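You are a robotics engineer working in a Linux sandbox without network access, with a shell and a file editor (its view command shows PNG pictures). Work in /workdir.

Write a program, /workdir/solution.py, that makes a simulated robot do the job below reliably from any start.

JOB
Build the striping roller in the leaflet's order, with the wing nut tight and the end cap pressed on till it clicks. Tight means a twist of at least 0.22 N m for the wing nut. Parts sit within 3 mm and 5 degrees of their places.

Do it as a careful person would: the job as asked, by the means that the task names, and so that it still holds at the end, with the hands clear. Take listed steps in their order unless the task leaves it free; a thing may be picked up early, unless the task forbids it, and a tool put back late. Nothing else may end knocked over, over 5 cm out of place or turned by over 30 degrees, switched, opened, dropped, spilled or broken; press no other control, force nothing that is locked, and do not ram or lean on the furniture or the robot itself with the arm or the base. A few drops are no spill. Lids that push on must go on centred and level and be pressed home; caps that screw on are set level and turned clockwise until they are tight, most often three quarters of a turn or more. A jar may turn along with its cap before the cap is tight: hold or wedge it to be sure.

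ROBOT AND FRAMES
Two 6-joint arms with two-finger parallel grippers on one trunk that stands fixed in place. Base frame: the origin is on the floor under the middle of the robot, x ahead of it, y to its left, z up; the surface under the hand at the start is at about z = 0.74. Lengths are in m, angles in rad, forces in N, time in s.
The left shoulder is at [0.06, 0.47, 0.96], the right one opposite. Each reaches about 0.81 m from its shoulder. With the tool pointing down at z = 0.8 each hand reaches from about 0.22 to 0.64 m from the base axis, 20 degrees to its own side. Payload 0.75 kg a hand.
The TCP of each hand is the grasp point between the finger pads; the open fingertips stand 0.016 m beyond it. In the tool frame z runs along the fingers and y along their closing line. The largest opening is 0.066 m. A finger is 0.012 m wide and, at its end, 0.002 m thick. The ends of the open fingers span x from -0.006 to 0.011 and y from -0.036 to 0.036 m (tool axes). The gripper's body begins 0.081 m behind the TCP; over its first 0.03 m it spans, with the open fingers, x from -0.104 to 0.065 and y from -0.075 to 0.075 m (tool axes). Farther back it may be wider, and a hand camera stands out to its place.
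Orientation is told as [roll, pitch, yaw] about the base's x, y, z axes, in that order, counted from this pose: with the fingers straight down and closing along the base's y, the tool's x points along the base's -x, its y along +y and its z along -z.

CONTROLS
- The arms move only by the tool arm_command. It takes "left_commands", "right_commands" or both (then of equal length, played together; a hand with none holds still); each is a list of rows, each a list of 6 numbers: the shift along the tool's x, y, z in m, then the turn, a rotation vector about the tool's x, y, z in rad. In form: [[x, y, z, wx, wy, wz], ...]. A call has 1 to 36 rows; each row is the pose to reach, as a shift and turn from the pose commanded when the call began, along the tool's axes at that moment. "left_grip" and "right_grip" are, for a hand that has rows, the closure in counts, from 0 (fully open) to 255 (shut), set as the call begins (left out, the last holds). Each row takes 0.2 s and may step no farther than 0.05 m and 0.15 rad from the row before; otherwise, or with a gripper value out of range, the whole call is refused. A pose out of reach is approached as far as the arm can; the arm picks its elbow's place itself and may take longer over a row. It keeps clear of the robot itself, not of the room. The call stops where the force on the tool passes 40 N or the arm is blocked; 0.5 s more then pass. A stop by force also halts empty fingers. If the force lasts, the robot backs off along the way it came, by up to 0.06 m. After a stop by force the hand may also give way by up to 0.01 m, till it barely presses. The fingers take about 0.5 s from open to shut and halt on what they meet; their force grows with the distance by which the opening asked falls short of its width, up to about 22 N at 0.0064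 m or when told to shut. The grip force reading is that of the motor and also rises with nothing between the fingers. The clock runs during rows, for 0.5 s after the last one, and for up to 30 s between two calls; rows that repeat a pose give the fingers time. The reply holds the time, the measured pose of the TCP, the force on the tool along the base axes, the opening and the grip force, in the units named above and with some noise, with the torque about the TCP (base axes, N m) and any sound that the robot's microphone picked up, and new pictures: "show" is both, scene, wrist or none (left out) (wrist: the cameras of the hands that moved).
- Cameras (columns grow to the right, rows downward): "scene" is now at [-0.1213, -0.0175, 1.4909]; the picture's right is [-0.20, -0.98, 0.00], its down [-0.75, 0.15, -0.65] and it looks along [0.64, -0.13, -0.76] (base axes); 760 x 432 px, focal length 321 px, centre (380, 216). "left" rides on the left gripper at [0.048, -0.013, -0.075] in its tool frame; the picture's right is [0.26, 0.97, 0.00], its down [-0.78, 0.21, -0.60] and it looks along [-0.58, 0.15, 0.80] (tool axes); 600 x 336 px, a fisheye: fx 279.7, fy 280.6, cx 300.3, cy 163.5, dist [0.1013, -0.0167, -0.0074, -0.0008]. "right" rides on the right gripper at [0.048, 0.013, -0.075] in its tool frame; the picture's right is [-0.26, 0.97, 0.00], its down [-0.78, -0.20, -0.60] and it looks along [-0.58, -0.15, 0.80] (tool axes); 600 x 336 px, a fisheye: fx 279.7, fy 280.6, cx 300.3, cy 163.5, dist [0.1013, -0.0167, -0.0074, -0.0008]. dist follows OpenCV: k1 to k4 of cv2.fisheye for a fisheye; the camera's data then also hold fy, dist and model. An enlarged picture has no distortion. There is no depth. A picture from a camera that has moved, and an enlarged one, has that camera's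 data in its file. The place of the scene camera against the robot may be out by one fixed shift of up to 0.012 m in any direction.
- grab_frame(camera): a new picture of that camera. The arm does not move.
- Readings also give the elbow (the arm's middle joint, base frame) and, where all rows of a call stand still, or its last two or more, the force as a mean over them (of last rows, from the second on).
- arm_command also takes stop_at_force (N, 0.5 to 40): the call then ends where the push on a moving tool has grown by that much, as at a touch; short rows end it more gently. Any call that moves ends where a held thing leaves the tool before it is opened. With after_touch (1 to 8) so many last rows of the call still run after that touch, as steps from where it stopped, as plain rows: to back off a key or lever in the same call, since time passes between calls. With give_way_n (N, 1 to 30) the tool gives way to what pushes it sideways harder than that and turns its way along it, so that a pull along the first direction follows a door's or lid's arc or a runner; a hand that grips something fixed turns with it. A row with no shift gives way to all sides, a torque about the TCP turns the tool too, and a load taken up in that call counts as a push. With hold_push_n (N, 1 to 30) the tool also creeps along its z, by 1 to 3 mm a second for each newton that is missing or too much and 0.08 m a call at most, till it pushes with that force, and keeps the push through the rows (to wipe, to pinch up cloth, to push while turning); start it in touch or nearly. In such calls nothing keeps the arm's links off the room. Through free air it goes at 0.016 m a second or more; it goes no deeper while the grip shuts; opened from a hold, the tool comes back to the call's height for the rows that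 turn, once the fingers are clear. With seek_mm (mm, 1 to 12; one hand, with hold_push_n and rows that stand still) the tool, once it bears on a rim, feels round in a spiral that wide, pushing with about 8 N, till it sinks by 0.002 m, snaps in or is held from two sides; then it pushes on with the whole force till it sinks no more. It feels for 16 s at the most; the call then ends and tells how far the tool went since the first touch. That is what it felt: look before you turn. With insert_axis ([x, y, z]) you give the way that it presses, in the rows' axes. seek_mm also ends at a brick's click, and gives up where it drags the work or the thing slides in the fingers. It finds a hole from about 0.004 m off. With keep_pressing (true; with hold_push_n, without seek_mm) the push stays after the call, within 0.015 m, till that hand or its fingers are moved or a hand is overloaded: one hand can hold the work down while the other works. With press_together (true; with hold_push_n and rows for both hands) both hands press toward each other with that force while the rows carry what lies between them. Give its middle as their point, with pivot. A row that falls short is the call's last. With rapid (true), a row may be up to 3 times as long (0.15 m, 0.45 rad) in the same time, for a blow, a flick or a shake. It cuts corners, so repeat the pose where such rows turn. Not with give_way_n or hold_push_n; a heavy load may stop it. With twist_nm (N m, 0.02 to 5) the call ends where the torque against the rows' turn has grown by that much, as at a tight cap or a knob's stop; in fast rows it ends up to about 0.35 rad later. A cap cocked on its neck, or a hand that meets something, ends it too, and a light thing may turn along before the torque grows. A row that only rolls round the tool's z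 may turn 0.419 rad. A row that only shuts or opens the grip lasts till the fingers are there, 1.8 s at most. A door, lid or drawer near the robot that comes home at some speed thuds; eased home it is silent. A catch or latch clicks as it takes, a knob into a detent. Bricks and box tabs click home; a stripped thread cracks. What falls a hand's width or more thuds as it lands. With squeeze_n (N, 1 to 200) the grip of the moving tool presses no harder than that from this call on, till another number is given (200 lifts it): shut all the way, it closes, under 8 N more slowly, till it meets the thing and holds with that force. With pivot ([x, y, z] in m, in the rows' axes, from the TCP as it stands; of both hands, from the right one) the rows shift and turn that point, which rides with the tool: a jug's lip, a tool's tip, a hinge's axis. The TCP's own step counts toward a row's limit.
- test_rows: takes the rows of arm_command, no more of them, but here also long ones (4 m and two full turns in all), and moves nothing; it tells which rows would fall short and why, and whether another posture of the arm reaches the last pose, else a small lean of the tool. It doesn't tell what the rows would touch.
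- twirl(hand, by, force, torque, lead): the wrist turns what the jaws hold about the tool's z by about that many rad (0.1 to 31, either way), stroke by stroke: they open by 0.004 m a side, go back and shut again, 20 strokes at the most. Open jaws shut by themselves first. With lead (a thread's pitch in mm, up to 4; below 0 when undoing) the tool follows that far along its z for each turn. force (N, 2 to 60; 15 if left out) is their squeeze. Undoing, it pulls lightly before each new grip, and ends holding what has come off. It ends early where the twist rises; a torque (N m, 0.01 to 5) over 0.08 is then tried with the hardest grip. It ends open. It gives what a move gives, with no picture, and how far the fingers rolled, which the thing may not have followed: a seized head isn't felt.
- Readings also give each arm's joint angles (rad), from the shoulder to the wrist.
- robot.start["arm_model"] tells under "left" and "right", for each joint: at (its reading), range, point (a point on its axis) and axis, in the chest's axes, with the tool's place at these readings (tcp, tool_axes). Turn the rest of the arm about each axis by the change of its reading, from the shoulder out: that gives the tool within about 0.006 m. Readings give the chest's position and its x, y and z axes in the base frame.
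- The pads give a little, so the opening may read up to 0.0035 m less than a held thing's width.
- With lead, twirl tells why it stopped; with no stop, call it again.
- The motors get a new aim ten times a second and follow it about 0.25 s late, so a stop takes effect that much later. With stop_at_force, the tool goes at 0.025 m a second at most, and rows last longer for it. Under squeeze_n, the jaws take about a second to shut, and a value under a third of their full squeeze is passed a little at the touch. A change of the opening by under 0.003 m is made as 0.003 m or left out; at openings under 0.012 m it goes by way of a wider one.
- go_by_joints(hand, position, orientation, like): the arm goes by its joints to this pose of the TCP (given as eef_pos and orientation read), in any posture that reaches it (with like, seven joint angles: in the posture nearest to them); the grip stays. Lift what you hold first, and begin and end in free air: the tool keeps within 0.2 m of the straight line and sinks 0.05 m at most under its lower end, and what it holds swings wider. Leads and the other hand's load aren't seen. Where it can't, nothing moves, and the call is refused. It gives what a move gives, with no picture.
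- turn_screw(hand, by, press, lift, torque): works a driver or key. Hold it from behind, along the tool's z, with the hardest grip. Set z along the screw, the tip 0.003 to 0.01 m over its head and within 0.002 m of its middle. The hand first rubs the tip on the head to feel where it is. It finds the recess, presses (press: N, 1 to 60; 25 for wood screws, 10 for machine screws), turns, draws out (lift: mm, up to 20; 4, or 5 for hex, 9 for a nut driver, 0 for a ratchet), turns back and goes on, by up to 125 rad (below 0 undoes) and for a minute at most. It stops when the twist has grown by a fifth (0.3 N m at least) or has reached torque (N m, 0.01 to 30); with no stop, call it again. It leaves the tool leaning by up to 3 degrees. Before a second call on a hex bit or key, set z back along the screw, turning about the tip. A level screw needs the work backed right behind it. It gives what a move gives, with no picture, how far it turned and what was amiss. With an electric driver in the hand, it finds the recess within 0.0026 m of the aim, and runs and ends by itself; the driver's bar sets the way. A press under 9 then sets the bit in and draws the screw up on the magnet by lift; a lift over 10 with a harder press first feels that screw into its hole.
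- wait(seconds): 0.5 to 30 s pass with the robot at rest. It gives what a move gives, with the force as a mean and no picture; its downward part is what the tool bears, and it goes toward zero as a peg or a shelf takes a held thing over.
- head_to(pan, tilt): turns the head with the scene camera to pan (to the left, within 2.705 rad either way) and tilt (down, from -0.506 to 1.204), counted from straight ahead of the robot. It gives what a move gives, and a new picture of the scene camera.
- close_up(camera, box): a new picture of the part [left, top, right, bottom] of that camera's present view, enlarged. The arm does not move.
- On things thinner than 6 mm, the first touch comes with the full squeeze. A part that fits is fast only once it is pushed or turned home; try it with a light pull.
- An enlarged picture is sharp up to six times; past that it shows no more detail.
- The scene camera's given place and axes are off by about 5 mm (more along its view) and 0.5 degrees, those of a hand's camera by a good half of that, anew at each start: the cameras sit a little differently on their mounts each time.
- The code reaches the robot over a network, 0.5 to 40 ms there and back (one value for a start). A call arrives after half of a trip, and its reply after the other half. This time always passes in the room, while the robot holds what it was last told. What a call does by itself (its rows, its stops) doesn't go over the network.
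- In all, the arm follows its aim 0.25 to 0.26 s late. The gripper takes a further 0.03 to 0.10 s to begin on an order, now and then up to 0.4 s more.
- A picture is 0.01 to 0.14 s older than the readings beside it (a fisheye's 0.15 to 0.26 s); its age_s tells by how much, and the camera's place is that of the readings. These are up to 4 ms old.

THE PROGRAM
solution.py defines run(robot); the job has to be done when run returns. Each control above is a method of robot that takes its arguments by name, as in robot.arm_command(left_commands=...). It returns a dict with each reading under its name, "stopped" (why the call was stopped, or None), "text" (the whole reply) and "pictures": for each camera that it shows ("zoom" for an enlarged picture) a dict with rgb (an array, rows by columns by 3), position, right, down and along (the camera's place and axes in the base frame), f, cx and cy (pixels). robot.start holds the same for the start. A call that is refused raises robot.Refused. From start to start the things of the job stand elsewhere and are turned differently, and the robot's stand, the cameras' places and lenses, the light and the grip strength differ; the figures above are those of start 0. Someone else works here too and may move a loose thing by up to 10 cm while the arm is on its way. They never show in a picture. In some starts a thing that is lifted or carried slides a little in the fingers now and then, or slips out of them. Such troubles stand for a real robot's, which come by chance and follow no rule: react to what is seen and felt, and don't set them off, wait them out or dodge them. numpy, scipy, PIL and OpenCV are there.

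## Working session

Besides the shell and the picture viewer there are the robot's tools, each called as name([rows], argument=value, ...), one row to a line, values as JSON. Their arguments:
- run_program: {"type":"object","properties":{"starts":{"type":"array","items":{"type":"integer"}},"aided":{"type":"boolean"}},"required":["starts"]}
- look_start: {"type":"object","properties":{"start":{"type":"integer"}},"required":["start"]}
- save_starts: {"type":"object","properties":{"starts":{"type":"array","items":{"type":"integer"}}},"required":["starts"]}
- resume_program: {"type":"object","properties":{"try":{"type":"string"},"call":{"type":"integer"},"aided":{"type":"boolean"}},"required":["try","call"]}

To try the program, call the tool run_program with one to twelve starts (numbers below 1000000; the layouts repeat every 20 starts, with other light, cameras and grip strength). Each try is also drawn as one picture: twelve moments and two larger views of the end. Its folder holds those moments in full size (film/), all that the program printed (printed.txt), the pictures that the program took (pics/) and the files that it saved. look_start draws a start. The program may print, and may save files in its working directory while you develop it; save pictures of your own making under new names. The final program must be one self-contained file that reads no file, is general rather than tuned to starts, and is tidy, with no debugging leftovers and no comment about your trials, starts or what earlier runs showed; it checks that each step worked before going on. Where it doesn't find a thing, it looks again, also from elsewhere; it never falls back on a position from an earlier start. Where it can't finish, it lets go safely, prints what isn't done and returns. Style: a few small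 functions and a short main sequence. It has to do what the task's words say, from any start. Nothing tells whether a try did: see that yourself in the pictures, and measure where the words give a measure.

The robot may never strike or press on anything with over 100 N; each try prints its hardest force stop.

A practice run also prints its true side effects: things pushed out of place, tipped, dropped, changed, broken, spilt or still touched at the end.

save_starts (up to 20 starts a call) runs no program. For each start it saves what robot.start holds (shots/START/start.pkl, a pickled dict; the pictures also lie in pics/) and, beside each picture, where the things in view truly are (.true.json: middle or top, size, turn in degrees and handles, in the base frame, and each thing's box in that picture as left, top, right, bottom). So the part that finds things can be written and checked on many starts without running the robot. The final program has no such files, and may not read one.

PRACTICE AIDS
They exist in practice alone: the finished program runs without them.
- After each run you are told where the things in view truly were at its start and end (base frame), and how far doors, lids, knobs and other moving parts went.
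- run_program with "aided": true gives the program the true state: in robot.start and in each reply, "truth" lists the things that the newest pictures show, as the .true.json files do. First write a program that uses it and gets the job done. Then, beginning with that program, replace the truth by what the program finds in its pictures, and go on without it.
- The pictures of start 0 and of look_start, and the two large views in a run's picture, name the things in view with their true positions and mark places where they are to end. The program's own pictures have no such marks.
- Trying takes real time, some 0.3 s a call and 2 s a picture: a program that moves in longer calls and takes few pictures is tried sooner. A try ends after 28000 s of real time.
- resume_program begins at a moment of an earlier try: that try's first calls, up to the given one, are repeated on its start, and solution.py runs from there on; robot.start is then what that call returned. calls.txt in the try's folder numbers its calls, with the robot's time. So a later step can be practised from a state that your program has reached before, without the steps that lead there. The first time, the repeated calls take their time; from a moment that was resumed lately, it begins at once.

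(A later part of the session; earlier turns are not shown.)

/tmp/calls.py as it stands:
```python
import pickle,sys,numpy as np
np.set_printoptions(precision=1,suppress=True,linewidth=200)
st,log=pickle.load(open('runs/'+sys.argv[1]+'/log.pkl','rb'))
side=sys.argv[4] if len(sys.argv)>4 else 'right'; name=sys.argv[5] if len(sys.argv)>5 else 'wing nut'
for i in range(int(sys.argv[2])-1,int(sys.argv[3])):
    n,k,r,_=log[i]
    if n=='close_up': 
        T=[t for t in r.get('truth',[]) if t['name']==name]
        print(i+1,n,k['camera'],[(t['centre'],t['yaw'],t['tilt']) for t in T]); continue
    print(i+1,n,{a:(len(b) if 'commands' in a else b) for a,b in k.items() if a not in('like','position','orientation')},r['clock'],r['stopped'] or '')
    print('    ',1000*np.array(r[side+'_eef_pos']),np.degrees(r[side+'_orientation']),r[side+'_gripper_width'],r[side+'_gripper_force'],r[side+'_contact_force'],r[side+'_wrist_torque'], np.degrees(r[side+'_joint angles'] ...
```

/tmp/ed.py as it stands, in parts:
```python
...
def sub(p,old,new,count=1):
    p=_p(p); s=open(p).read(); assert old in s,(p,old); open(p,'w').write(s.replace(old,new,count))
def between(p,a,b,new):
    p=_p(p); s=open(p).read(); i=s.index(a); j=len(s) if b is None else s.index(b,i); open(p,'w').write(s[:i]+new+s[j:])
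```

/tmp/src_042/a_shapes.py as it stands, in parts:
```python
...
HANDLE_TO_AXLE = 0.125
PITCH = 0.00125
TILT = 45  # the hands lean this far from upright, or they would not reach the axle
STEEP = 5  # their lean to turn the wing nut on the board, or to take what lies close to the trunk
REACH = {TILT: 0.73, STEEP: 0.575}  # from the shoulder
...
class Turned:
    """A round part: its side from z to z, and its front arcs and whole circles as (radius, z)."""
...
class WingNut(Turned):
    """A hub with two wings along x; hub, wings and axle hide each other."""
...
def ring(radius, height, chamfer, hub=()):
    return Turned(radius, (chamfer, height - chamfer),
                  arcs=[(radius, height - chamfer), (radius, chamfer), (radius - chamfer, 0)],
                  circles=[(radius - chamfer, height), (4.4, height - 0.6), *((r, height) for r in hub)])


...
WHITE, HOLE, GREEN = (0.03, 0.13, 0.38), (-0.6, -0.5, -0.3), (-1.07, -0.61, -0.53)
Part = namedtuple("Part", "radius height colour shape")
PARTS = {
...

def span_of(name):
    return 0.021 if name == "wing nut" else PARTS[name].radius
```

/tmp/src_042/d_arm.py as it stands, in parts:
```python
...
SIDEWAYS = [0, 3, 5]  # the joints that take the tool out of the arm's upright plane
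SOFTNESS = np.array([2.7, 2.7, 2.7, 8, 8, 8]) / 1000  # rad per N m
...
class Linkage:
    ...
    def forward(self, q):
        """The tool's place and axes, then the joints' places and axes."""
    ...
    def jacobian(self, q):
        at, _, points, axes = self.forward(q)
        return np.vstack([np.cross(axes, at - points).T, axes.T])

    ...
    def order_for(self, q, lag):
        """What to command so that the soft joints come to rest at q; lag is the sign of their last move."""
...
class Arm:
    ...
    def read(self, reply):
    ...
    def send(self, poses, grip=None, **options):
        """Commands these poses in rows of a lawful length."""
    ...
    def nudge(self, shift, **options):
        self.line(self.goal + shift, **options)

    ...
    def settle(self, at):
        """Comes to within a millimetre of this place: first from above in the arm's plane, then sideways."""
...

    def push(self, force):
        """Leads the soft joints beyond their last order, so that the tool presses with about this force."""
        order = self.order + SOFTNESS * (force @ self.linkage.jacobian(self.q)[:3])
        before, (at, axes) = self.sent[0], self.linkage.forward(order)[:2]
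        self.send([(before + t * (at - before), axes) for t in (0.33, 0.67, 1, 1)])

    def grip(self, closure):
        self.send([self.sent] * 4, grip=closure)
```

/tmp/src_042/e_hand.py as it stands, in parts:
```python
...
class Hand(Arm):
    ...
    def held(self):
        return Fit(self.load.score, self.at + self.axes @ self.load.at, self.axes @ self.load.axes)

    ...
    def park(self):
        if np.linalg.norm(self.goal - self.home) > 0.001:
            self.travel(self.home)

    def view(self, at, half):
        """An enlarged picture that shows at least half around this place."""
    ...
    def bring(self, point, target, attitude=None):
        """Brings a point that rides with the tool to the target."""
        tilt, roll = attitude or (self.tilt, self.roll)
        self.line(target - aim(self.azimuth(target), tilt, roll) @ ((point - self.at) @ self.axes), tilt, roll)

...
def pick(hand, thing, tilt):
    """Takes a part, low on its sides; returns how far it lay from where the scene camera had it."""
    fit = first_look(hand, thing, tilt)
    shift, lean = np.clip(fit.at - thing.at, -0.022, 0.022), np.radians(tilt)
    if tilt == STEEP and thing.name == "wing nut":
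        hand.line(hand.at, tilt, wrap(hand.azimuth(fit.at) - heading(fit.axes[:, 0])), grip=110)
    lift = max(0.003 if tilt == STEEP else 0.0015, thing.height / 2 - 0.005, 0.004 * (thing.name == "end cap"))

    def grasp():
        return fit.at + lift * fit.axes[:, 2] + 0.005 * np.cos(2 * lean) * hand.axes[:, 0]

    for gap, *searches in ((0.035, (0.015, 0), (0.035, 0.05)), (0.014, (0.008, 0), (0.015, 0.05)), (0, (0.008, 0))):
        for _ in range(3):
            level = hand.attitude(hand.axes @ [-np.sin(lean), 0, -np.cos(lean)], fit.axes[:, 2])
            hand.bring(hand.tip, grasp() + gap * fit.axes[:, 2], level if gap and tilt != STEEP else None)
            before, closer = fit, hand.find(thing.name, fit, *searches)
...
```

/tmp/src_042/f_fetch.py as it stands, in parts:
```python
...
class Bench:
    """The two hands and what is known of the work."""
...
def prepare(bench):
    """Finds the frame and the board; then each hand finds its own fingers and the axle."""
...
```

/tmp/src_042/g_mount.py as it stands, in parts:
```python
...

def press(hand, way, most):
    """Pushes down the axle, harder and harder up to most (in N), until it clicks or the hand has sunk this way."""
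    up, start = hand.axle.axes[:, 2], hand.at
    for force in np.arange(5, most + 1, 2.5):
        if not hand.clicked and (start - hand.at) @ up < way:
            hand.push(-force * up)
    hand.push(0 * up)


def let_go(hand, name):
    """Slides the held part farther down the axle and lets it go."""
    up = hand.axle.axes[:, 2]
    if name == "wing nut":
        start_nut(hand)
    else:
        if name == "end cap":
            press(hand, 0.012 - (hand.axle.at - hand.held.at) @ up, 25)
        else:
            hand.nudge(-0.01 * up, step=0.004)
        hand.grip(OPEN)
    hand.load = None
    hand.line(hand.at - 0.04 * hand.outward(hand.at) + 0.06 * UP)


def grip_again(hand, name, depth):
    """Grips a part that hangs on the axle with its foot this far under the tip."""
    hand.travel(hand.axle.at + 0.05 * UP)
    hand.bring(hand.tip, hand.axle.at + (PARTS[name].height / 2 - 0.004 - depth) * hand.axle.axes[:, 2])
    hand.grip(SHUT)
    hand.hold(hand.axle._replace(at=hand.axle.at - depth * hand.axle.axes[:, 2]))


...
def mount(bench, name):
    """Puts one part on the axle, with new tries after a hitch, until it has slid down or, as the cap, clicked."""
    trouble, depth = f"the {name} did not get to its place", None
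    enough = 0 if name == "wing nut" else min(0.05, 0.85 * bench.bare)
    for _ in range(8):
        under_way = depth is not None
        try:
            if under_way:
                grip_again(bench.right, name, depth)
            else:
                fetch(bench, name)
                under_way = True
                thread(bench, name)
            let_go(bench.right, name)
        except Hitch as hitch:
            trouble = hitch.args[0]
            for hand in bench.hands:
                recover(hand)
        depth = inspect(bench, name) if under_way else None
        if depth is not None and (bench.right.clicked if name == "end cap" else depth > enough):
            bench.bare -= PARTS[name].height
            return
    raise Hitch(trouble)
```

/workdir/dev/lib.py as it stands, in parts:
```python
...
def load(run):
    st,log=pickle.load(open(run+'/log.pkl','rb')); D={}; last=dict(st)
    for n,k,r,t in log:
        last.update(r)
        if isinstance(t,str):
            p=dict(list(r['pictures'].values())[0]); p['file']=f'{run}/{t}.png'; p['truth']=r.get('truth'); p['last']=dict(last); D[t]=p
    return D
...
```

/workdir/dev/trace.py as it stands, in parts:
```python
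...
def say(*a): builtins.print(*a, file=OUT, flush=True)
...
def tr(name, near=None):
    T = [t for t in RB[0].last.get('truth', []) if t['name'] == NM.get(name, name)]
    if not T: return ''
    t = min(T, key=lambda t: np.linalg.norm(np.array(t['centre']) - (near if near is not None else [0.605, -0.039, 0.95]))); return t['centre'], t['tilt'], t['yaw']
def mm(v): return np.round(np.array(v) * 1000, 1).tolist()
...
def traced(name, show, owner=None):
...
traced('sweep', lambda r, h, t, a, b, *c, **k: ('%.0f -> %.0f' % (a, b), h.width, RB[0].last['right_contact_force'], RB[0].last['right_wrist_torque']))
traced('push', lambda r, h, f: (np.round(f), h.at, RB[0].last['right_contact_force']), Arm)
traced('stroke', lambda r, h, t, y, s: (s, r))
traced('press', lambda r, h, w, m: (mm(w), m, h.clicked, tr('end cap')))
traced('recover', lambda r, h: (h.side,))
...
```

```bash
cd /workdir; python3 /tmp/calls.py 042_start43 1022 1033 right | cut -c1-260; python3 - <<'E'
import pickle,numpy as np
np.set_printoptions(precision=3,suppress=True,linewidth=200)
st,log=pickle.load(open('runs/042_start43/log.pkl','rb'))
for i in range(1026,1032):
    n,k,r,_=log[i]
    print(i+1,n,r.get('right_joint angles'),r.get('right_gripper_width'))
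    if n=='arm_command': print(np.array(k.get('right_commands')))
E
grep -h "see_nut" runs/042_start4[1245].*/log.txt runs/042_start4[1245]/log.txt 2>/dev/null| head -0; for s in 41 42 44 45 46 47; do echo; grep see_nut runs/042_start$s/log.txt | head -6 | cut -c1-200; done
```

```text
1022 close_up left [([0.604, -0.04, 0.939], 50.0, 2)]
1023 arm_command {'right_commands': 1} 1256.9 
     [602.6 -38.9 942.5] [ -4.8 -37.5  46.3] 0.0163 33.1 [8.5, 5.8, -1.8] [0.0, 0.05, 0.02] [38.5 51.1  0.  39.2  0.  52.  -6.2]
1024 arm_command {'right_commands': 1} 1257.6 
     [601.8 -37.8 942.7] [ -4.7 -37.5  46.3] 0.0163 33.0 [8.4, 6.3, -2.1] [0.01, 0.03, 0.0] [38.6 51.1  0.  39.2 -0.1 52.  -6. ]
1025 arm_command {'right_commands': 5} 1259.1 
     [601.4 -37.9 927.9] [ -4.9 -37.2  46.6] 0.0163 33.1 [-6.8, -6.1, 1.1] [0.08, -0.02, -0.02] [38.6 51.4  0.  41.2 -0.1 49.9 -6.3]
1026 close_up right [([0.603, -0.039, 0.925], 51.0, 2)]
1027 close_up left [([0.603, -0.039, 0.925], 51.0, 2)]
1028 arm_command {'right_commands': 3} 1260.5 
     [601.9 -38.9 928.2] [ -4.9 -37.1  46.4] 0.0163 33.2 [11.3, 9.8, -1.1] [-0.08, 0.16, 0.03] [38.6 51.4  0.  41.2 -0.2 50.1 -6.2]
1029 arm_command {'right_commands': 11} 1263.2 
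     [605.4 -40.7 927.3] [ -3.7 -34.9  68.6] 0.0163 33.4 [1.0, 1.1, 1.3] [-0.13, 0.05, 0.0] [ 33.7  64.8   0.   14.2  16.9  70.2 -35.2]
1030 arm_command {'right_grip': 0, 'right_commands': 4} 1264.8 
     [603.8 -41.5 915.4] [ -2.8 -33.8  68.4] 0.066 0.0 [4.2, 1.6, -0.8] [-0.16, 0.14, 0.05] [ 33.7  65.7   0.   14.3  17.   70.5 -35.4]
1031 arm_command {'right_commands': 8} 1266.9 
     [599.4 -38.5 932.9] [ -5.1 -37.   46.7] 0.066 0.1 [-4.1, -2.9, -2.4] [0.09, -0.02, -0.01] [38.7 50.6  0.  41.7 -0.4 50.3 -6.2]
1032 arm_command {'right_commands': 6} 1268.6 
     [569.6 -63.3 992.5] [ -4.9 -37.7  46.7] 0.066 0.1 [10.6, 8.6, 0.5] [0.09, -0.22, -0.03] [38.6 37.3  0.  55.   0.  49.8 -6.5]
1033 arm_command {'left_commands': 3} 1269.7 
     [569.5 -63.5 992.7] [ -4.9 -37.7  46.7] 0.066 0.0 [9.9, 7.7, -0.3] [0.08, -0.19, -0.03] [38.6 37.3  0.  55.   0.1 49.8 -6.5]
1027 close_up None None
1028 arm_command [0.674, 0.897, 0.0, 0.719, -0.003, 0.874, -0.108] 0.0163
[[-0.013 -0.005 -0.017  0.008 -0.027  0.002]
 [-0.015 -0.007 -0.019  0.009 -0.037  0.006]
 [-0.015 -0.007 -0.019  0.009 -0.037  0.006]]
1029 arm_command [0.588, 1.131, 0.0, 0.248, 0.295, 1.225, -0.614] 0.0163
[[ 0.001  0.002  0.001  0.     0.01  -0.003]
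 [ 0.013  0.002  0.017 -0.031  0.038 -0.037]
 [ 0.013  0.002  0.017 -0.06   0.039 -0.071]
 [ 0.013  0.002  0.017 -0.089  0.041 -0.106]
 [ 0.014  0.001  0.017 -0.118  0.042 -0.141]
 [ 0.014  0.001  0.017 -0.147  0.044 -0.176]
 [ 0.014  0.001  0.017 -0.176  0.046 -0.211]
 [ 0.014  0.001  0.016 -0.205  0.048 -0.245]
 [ 0.014  0.001  0.016 -0.234  0.049 -0.28 ]
 [ 0.014  0.001  0.016 -0.263  0.051 -0.315]
 [ 0.014  0.001  0.016 -0.263  0.051 -0.315]]
1030 arm_command [0.588, 1.147, 0.0, 0.25, 0.297, 1.23, -0.618] 0.066
[[0. 0. 0. 0. 0. 0.]
 [0. 0. 0. 0. 0. 0.]
 [0. 0. 0. 0. 0. 0.]
 [0. 0. 0. 0. 0. 0.]]
1031 arm_command [0.675, 0.883, 0.0, 0.728, -0.007, 0.878, -0.108] 0.066
[[-0.006  0.003 -0.006  0.003 -0.004 -0.01 ]
 [-0.014  0.004 -0.016  0.009 -0.023 -0.013]
 [-0.014  0.004 -0.015  0.064 -0.027  0.059]
 [-0.014  0.004 -0.015  0.119 -0.031  0.13 ]
 [-0.014  0.005 -0.015  0.175 -0.035  0.201]
 [-0.014  0.005 -0.015  0.23  -0.039  0.273]
 [-0.014  0.005 -0.015  0.257 -0.041  0.308]
 [-0.014  0.005 -0.015  0.257 -0.041  0.308]]
1032 arm_command [0.674, 0.651, 0.0, 0.96, 0.0, 0.869, -0.113] 0.066
[[-0.002 -0.004 -0.028  0.002 -0.009  0.005]
 [-0.003 -0.004 -0.051  0.001 -0.003  0.005]
 [-0.003 -0.004 -0.066  0.001 -0.002  0.005]
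 [-0.004 -0.004 -0.073  0.001 -0.002  0.005]
 [-0.004 -0.004 -0.075  0.001 -0.002  0.005]
 [-0.004 -0.004 -0.075  0.001 -0.002  0.005]]

  #1084 t1339 see_nut f333 [0.36, 0.4, 0.81, 0.59] [-1.4, -0.5, -0.1] tip [1.7, -2.5, 23.7] wings 15 gap 7.0 ([0.604, -0.039, 0.916], 0, 57.0)
  #1086 t1340 see_nut f337 [0.4, 0.45, 0.78, 0.69] [0.1, -2.7, 2.9] tip [0.6, -3.3, 13.0] wings 14 gap 7.3 ([0.604, -0.039, 0.916], 0, 57.0)
  #1088 t1342 see_nut f341 [0.39, 0.38, 0.75, 0.65] [-0.7, 3.4, -5.3] tip [1.1, -2.2, 18.4] wings 14 gap 7.2 ([0.604, -0.039, 0.916], 0, 57.0)
  #1090 t1344 see_nut f345 [0.54, 0.35, 0.75, 0.72] [0.1, 1.6, -2.5] tip [0.2, 0.9, 15.6] wings 14 gap 7.3 ([0.604, -0.039, 0.916], 0, 57.0)
  #1092 t1347 see_nut f349 [0.4, 0.61, 0.76, 0.71] [2.3, -0.0, 6.4] tip [-2.3, -6.4, 7.2] wings 15 gap 7.3 ([0.604, -0.039, 0.916], 0, 57.0)
  #1094 t1349 see_nut f353 [0.32, 0.47, 0.72, 0.67] [0.1, 1.1, 1.6] tip [1.3, -6.8, 12.8] wings 15 gap 7.2 ([0.604, -0.039, 0.916], 0, 57.0)

  #1183 t1437 see_nut f352 [0.48, 0.42, 0.75, 0.64] [0.4, 0.3, 0.5] tip [-0.5, 1.6, 26.9] wings 40 gap 6.9 ([0.604, -0.039, 0.916], 0, 76.0)
  #1185 t1438 see_nut f356 [0.51, 0.48, 0.73, 0.67] [0.6, 0.1, 1.1] tip [-0.5, 3.7, 14.1] wings 40 gap 6.9 ([0.604, -0.039, 0.916], 0, 76.0)
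  #1187 t1440 see_nut f360 [0.65, 0.66, 0.67, 0.68] [0.7, -5.1, 6.8] tip [-0.1, 8.7, 7.2] wings 38 gap 7.1 ([0.604, -0.039, 0.916], 0, 76.0)
  #1189 t1442 see_nut f364 [0.73, 0.73, 0.74, 0.44] [-0.6, -0.7, 1.9] tip [1.0, 4.9, 10.8] wings 39 gap 6.3 ([0.604, -0.039, 0.916], 0, 76.0)
  #1191 t1444 see_nut f368 [0.34, 0.33, 0.72, 0.63] [-2.2, 5.2, -1.5] tip [2.4, -8.1, 15.5] wings 41 gap 7.2 ([0.604, -0.039, 0.916], 0, 76.0)
  #1193 t1446 see_nut f372 [0.42, 0.56, 0.72, 0.64] [-0.0, -0.9, -0.4] tip [-0.4, -0.9, 14.9] wings 40 gap 7.1 ([0.604, -0.039, 0.916], 0, 76.0)

  #1184 t1438 see_nut f358 [0.5, 0.5, 0.78, 0.59] [0.0, 2.5, 0.4] tip [-0.6, -0.0, 24.1] wings 41 gap 6.9 ([0.605, -0.04, 0.916], 0, 75.0)
  #1186 t1440 see_nut f362 [0.47, 0.54, 0.72, 0.71] [2.2, -1.0, 4.3] tip [-1.4, 5.9, 10.9] wings 40 gap 7.1 ([0.605, -0.04, 0.916], 0, 75.0)
  #1188 t1442 see_nut f366 [0.62, 0.49, 0.65, 0.68] [5.6, -1.8, 11.0] tip [-6.0, 6.3, 4.0] wings 40 gap 6.9 ([0.605, -0.04, 0.916], 0, 75.0)
  #1191 t1443 see_nut f370 [0.31, 0.39, 0.37, 0.53, 0.38, 0.54, 0.58, 0.56] [-7.6, -6.1, -14.0] tip [8.6, 11.8, 23.6] wings 40 gap 6.9 ([0.605, -0.04, 0.916], 0, 75.0)
  #1193 t1446 see_nut f380 [0.49, 0.36, 0.78, 0.55] [-4.9, -1.2, -8.9] tip [5.1, -0.6, 24.4] wings 41 gap 6.9 ([0.605, -0.04, 0.916], 0, 75.0)
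  #1195 t1448 see_nut f384 [0.49, 0.58, 0.75, 0.65] [-0.9, -0.8, -3.6] tip [1.0, -1.1, 17.8] wings 41 gap 7.0 ([0.605, -0.04, 0.916], 0, 75.0)

  #1192 t1519 see_nut f334 [0.37, 0.51, 0.78, 0.69] [-0.4, -2.0, 2.1] tip [-0.4, 3.9, 23.9] wings 40 gap 7.2 ([0.605, -0.04, 0.916], 0, 78.0)
  #1194 t1521 see_nut f338 [0.54, 0.33, 0.77, 0.7] [0.1, 0.3, -0.2] tip [-0.4, -2.4, 12.9] wings 40 gap 7.2 ([0.605, -0.04, 0.916], 0, 78.0)
  #1196 t1523 see_nut f342 [0.71, 0.7, 0.71, 0.7] [-2.1, -4.6, 1.4] tip [3.4, 7.3, 13.9] wings 40 gap 7.2 ([0.605, -0.04, 0.916], 0, 78.0)
  #1198 t1524 see_nut f346 [0.74, 0.77, 0.76, 0.69] [-0.9, 0.3, -0.3] tip [0.7, 3.9, 14.3] wings 40 gap 7.2 ([0.605, -0.04, 0.916], 0, 78.0)
  #1200 t1527 see_nut f350 [0.37, 0.31, 0.72, 0.65] [0.9, 4.4, 1.2] tip [-1.3, -9.1, 13.6] wings 41 gap 7.2 ([0.605, -0.04, 0.916], 0, 78.0)
  #1202 t1529 see_nut f354 [0.5, 0.59, 0.76, 0.67] [-0.3, 0.7, 0.1] tip [0.2, -6.4, 13.7] wings 41 gap 7.2 ([0.605, -0.04, 0.916], 0, 78.0)

  #1147 t1428 see_nut f346 [0.39, 0.52, 0.79, 0.57] [0.0, -2.0, 0.6] tip [-0.3, -1.0, 25.2] wings 37 gap 7.0 ([0.604, -0.039, 0.916], 0, 78.0)
  #1149 t1430 see_nut f350 [0.43, 0.47, 0.78, 0.69] [0.4, -1.1, 0.7] tip [0.0, -2.1, 13.9] wings 37 gap 7.1 ([0.604, -0.039, 0.916], 0, 78.0)
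  #1151 t1432 see_nut f354 [0.47, 0.72, 0.73, 0.67] [-0.4, 0.6, -3.6] tip [0.1, 0.8, 18.3] wings 37 gap 7.2 ([0.604, -0.039, 0.916], 0, 78.0)
  #1153 t1434 see_nut f358 [0.53, 0.72, 0.75, 0.67] [0.9, 1.0, -1.6] tip [-0.5, 1.2, 15.2] wings 38 gap 7.3 ([0.604, -0.039, 0.916], 0, 78.0)
  #1155 t1437 see_nut f362 [0.45, 0.49, 0.77, 0.65] [0.2, -0.1, 2.8] tip [-0.5, -3.8, 12.0] wings 37 gap 7.2 ([0.604, -0.039, 0.916], 0, 78.0)
  #1157 t1438 see_nut f366 [0.46, 0.58, 0.75, 0.66] [0.2, 0.7, 2.0] tip [-0.6, -6.5, 11.5] wings 38 gap 7.2 ([0.604, -0.039, 0.916], 0, 78.0)

  #1005 t1307 see_nut f298 [0.47, 0.52, 0.78, 0.59] [-0.6, 1.3, 1.5] tip [-0.3, -0.6, 24.1] wings 40 gap 7.0 ([0.604, -0.038, 0.916], 0, 80.0)
  #1007 t1308 see_nut f302 [0.39, 0.5, 0.74, 0.7] [-0.0, -0.2, -0.3] tip [-0.9, 1.7, 14.1] wings 40 gap 7.0 ([0.604, -0.038, 0.916], 0, 80.0)
  #1009 t1310 see_nut f306 [0.7, 0.52, 0.69, 0.7] [1.5, 3.6, 2.3] tip [-0.5, -0.8, 13.6] wings 39 gap 7.1 ([0.604, -0.038, 0.916], 0, 80.0)
  #1011 t1312 see_nut f310 [0.53, 0.72, 0.73, 0.69] [1.6, 2.0, 0.4] tip [-1.0, 2.7, 14.0] wings 39 gap 7.2 ([0.604, -0.038, 0.916], 0, 80.0)
  #1013 t1315 see_nut f314 [0.35, 0.48, 0.75, 0.65] [0.6, -3.9, -1.8] tip [-0.1, 0.6, 16.4] wings 40 gap 6.9 ([0.604, -0.038, 0.916], 0, 80.0)
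  #1015 t1316 see_nut f318 [0.48, 0.55, 0.72, 0.68] [1.3, -2.1, -0.6] tip [-1.6, -1.5, 14.3] wings 40 gap 7.2 ([0.604, -0.038, 0.916], 0, 80.0)
```

```bash
cd /workdir; PYTHONPATH=/tmp python3 - <<'E'
from ed import *
between('d_arm.py','    def push(self, force):','    def grip(self','''    def push(self, q, force, rows=3):
        """Leads the soft joints beyond q, where the tool bears on something, so that it presses with this force."""
        load = force @ self.linkage.jacobian(q)[:3]
        lag = np.sign(load)
        order = self.linkage.order_for(q, lag) + SOFTNESS * load
        order[SIDEWAYS], lag[SIDEWAYS] = self.order[SIDEWAYS], self.lag[SIDEWAYS]
        orders = [*np.linspace(self.order, order, rows + 1)[1:], order]
        self.order, self.lag = order, lag
        self.send([self.linkage.forward(order)[:2] for order in orders])

''')
between('g_mount.py','def press(','def let_go(','''def press(hand):
    """Pushes down the axle, harder and harder until it clicks or the fingers slip, and eases off."""
    up, start, q = hand.axle.axes[:, 2], hand.at, hand.q
    for force in np.arange(5, 31, 2.5):
        if not hand.clicked and (start - hand.at) @ up < 0.009:
            hand.push(q, -force * up)
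    hand.push(hand.q, -0.5 * up, rows=10)


''')
sub('g_mount.py','press(hand, 0.012 - (hand.axle.at - hand.held.at) @ up, 25)','press(hand)')
sub('g_mount.py','''    hand.bring(hand.tip, hand.axle.at + (PARTS[name].height / 2 - 0.004 - depth) * hand.axle.axes[:, 2])
''','''    hand.bring(hand.tip, hand.axle.at + (PARTS[name].grip - depth) * hand.axle.axes[:, 2])
    hand.settle(hand.goal)
''')
sub('g_mount.py','grip_again(bench.right, name, depth)','grip_again(bench.right, name, CAP_DEPTH if name == "end cap" else depth)')
sub('a_shapes.py','PITCH = 0.00125\n','PITCH = 0.00125\nCAP_DEPTH = 0.007  # how far the end cap goes over the tip before it is pressed\n')
between('a_shapes.py','Part = namedtuple','def span_of','''Part = namedtuple("Part", "radius height grip colour shape")  # grip: where the fingertips go, over its foot
PARTS = {
    "end disc": Part(0.017, 0.008, 0.0015, WHITE, ring(17, 8, 0.7)),
    "narrow ring": Part(0.023, 0.011, 0.0015, (0.02, -0.02, -0.35), ring(23, 11, 1.5, hub=[11.4])),
    "wide ring": Part(0.023, 0.026, 0.008, (-0.65, -0.27, 0.19), ring(23, 26, 1.5, hub=[11.4])),
    "short spacer": Part(0.012, 0.009, 0.0015, (-1.03, -0.94, -0.74), ring(12, 9, 0.7)),
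    "long spacer": Part(0.012, 0.016, 0.003, (-0.14, -0.61, -0.48), ring(12, 16, 0.7)),
    "wing nut": Part(0.009, 0.0104, 0.0015, (-0.44, -0.39, -0.21),
                     WingNut(9, (0.8, 9.6), [(9, 9.6), (9, 0.8)], [(8.3, 10.4), (5, 10.4)])),
    "end cap": Part(0.008, 0.0136, 0.004, (0.01, -0.24, -0.47),
                    Turned(8, (0.5, 13.6), [(8, 13.6), (8, 8.7), (8, 0.4)])),
}


''')
sub('e_hand.py','''    lift = max(0.003 if tilt == STEEP else 0.0015, thing.height / 2 - 0.005, 0.004 * (thing.name == "end cap"))
''','''    lift = max(PARTS[thing.name].grip, 0.003 * (tilt == STEEP))
''')
sub('/workdir/dev/trace.py',"traced('push', lambda r, h, f: (np.round(f), h.at, RB[0].last['right_contact_force']), Arm)","traced('push', lambda r, h, q, f, **k: (np.round(f), h.at, h.width, RB[0].last['right_contact_force']), Arm)")
sub('/workdir/dev/trace.py',"traced('press', lambda r, h, w, m: (mm(w), m, h.clicked, tr('end cap')))","traced('press', lambda r, h: (h.clicked, tr('end cap')))")
E
cat > /tmp/exp_cap.py <<'E'

_press = press
DONE = set()
def press(hand):
    if VAR % 2 == 0 and 'press' not in DONE:
        DONE.add('press'); say('VARIANT weak press'); hand.nudge(-0.004 * hand.axle.axes[:, 2], step=0.004); return
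    _press(hand)
    hand.view(hand.axle.at, 0.03); say('   after press', tr('end cap'))
def main(rb):
    global VAR
    if rb.start['clock'] > 100: return swing43(rb)
    VAR = int(round(rb.start['right_eef_pos'][0] * 1e4))
    say('VARIANT', VAR % 2)
    b = Bench(rb); prepare(b); b.bare = 0.0166; mount(b, 'end cap')
    for h in b.hands: h.park()
ROWS = None
def swing43(rb):
    def look(n):
        for cam in ('left', 'right'):
            r = rb.close_up(camera=cam, box=[200, 100, 400, 300] if cam == 'left' else [200, 60, 440, 300]); say(n, cam, tr('wing nut'), [(t['centre'], t['tilt']) for t in r['truth'] if 'frame' in t['name']], rb.last['right_eef_pos'], rb.last['right_contact_force'])
    look('before')
    rb.arm_command(right_commands=ROWS); look('swung')
    rb.arm_command(right_commands=[[0] * 6] * 4, right_grip=0); look('open')
E
python3 - <<'E'
import pickle
st,log=pickle.load(open('/workdir/runs/042_start43/log.pkl','rb'))
s=open('/tmp/exp_cap.py').read().replace('ROWS = None','ROWS = %r'%log[1028][1]['right_commands']); open('/tmp/exp_cap.py','w').write(s)
E
sh build.sh dev/trace.py /tmp/exp_cap.py; grep -c . runs/042_start43/calls.txt; sed -n 1027,1031p runs/042_start43/calls.txt | cut -c1-200
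```

```text
1179
1027 1259.3 s close_up
1028 1260.5 s arm_command
1029 1263.2 s arm_command
1030 1264.8 s arm_command
1031 1266.9 s arm_command
```

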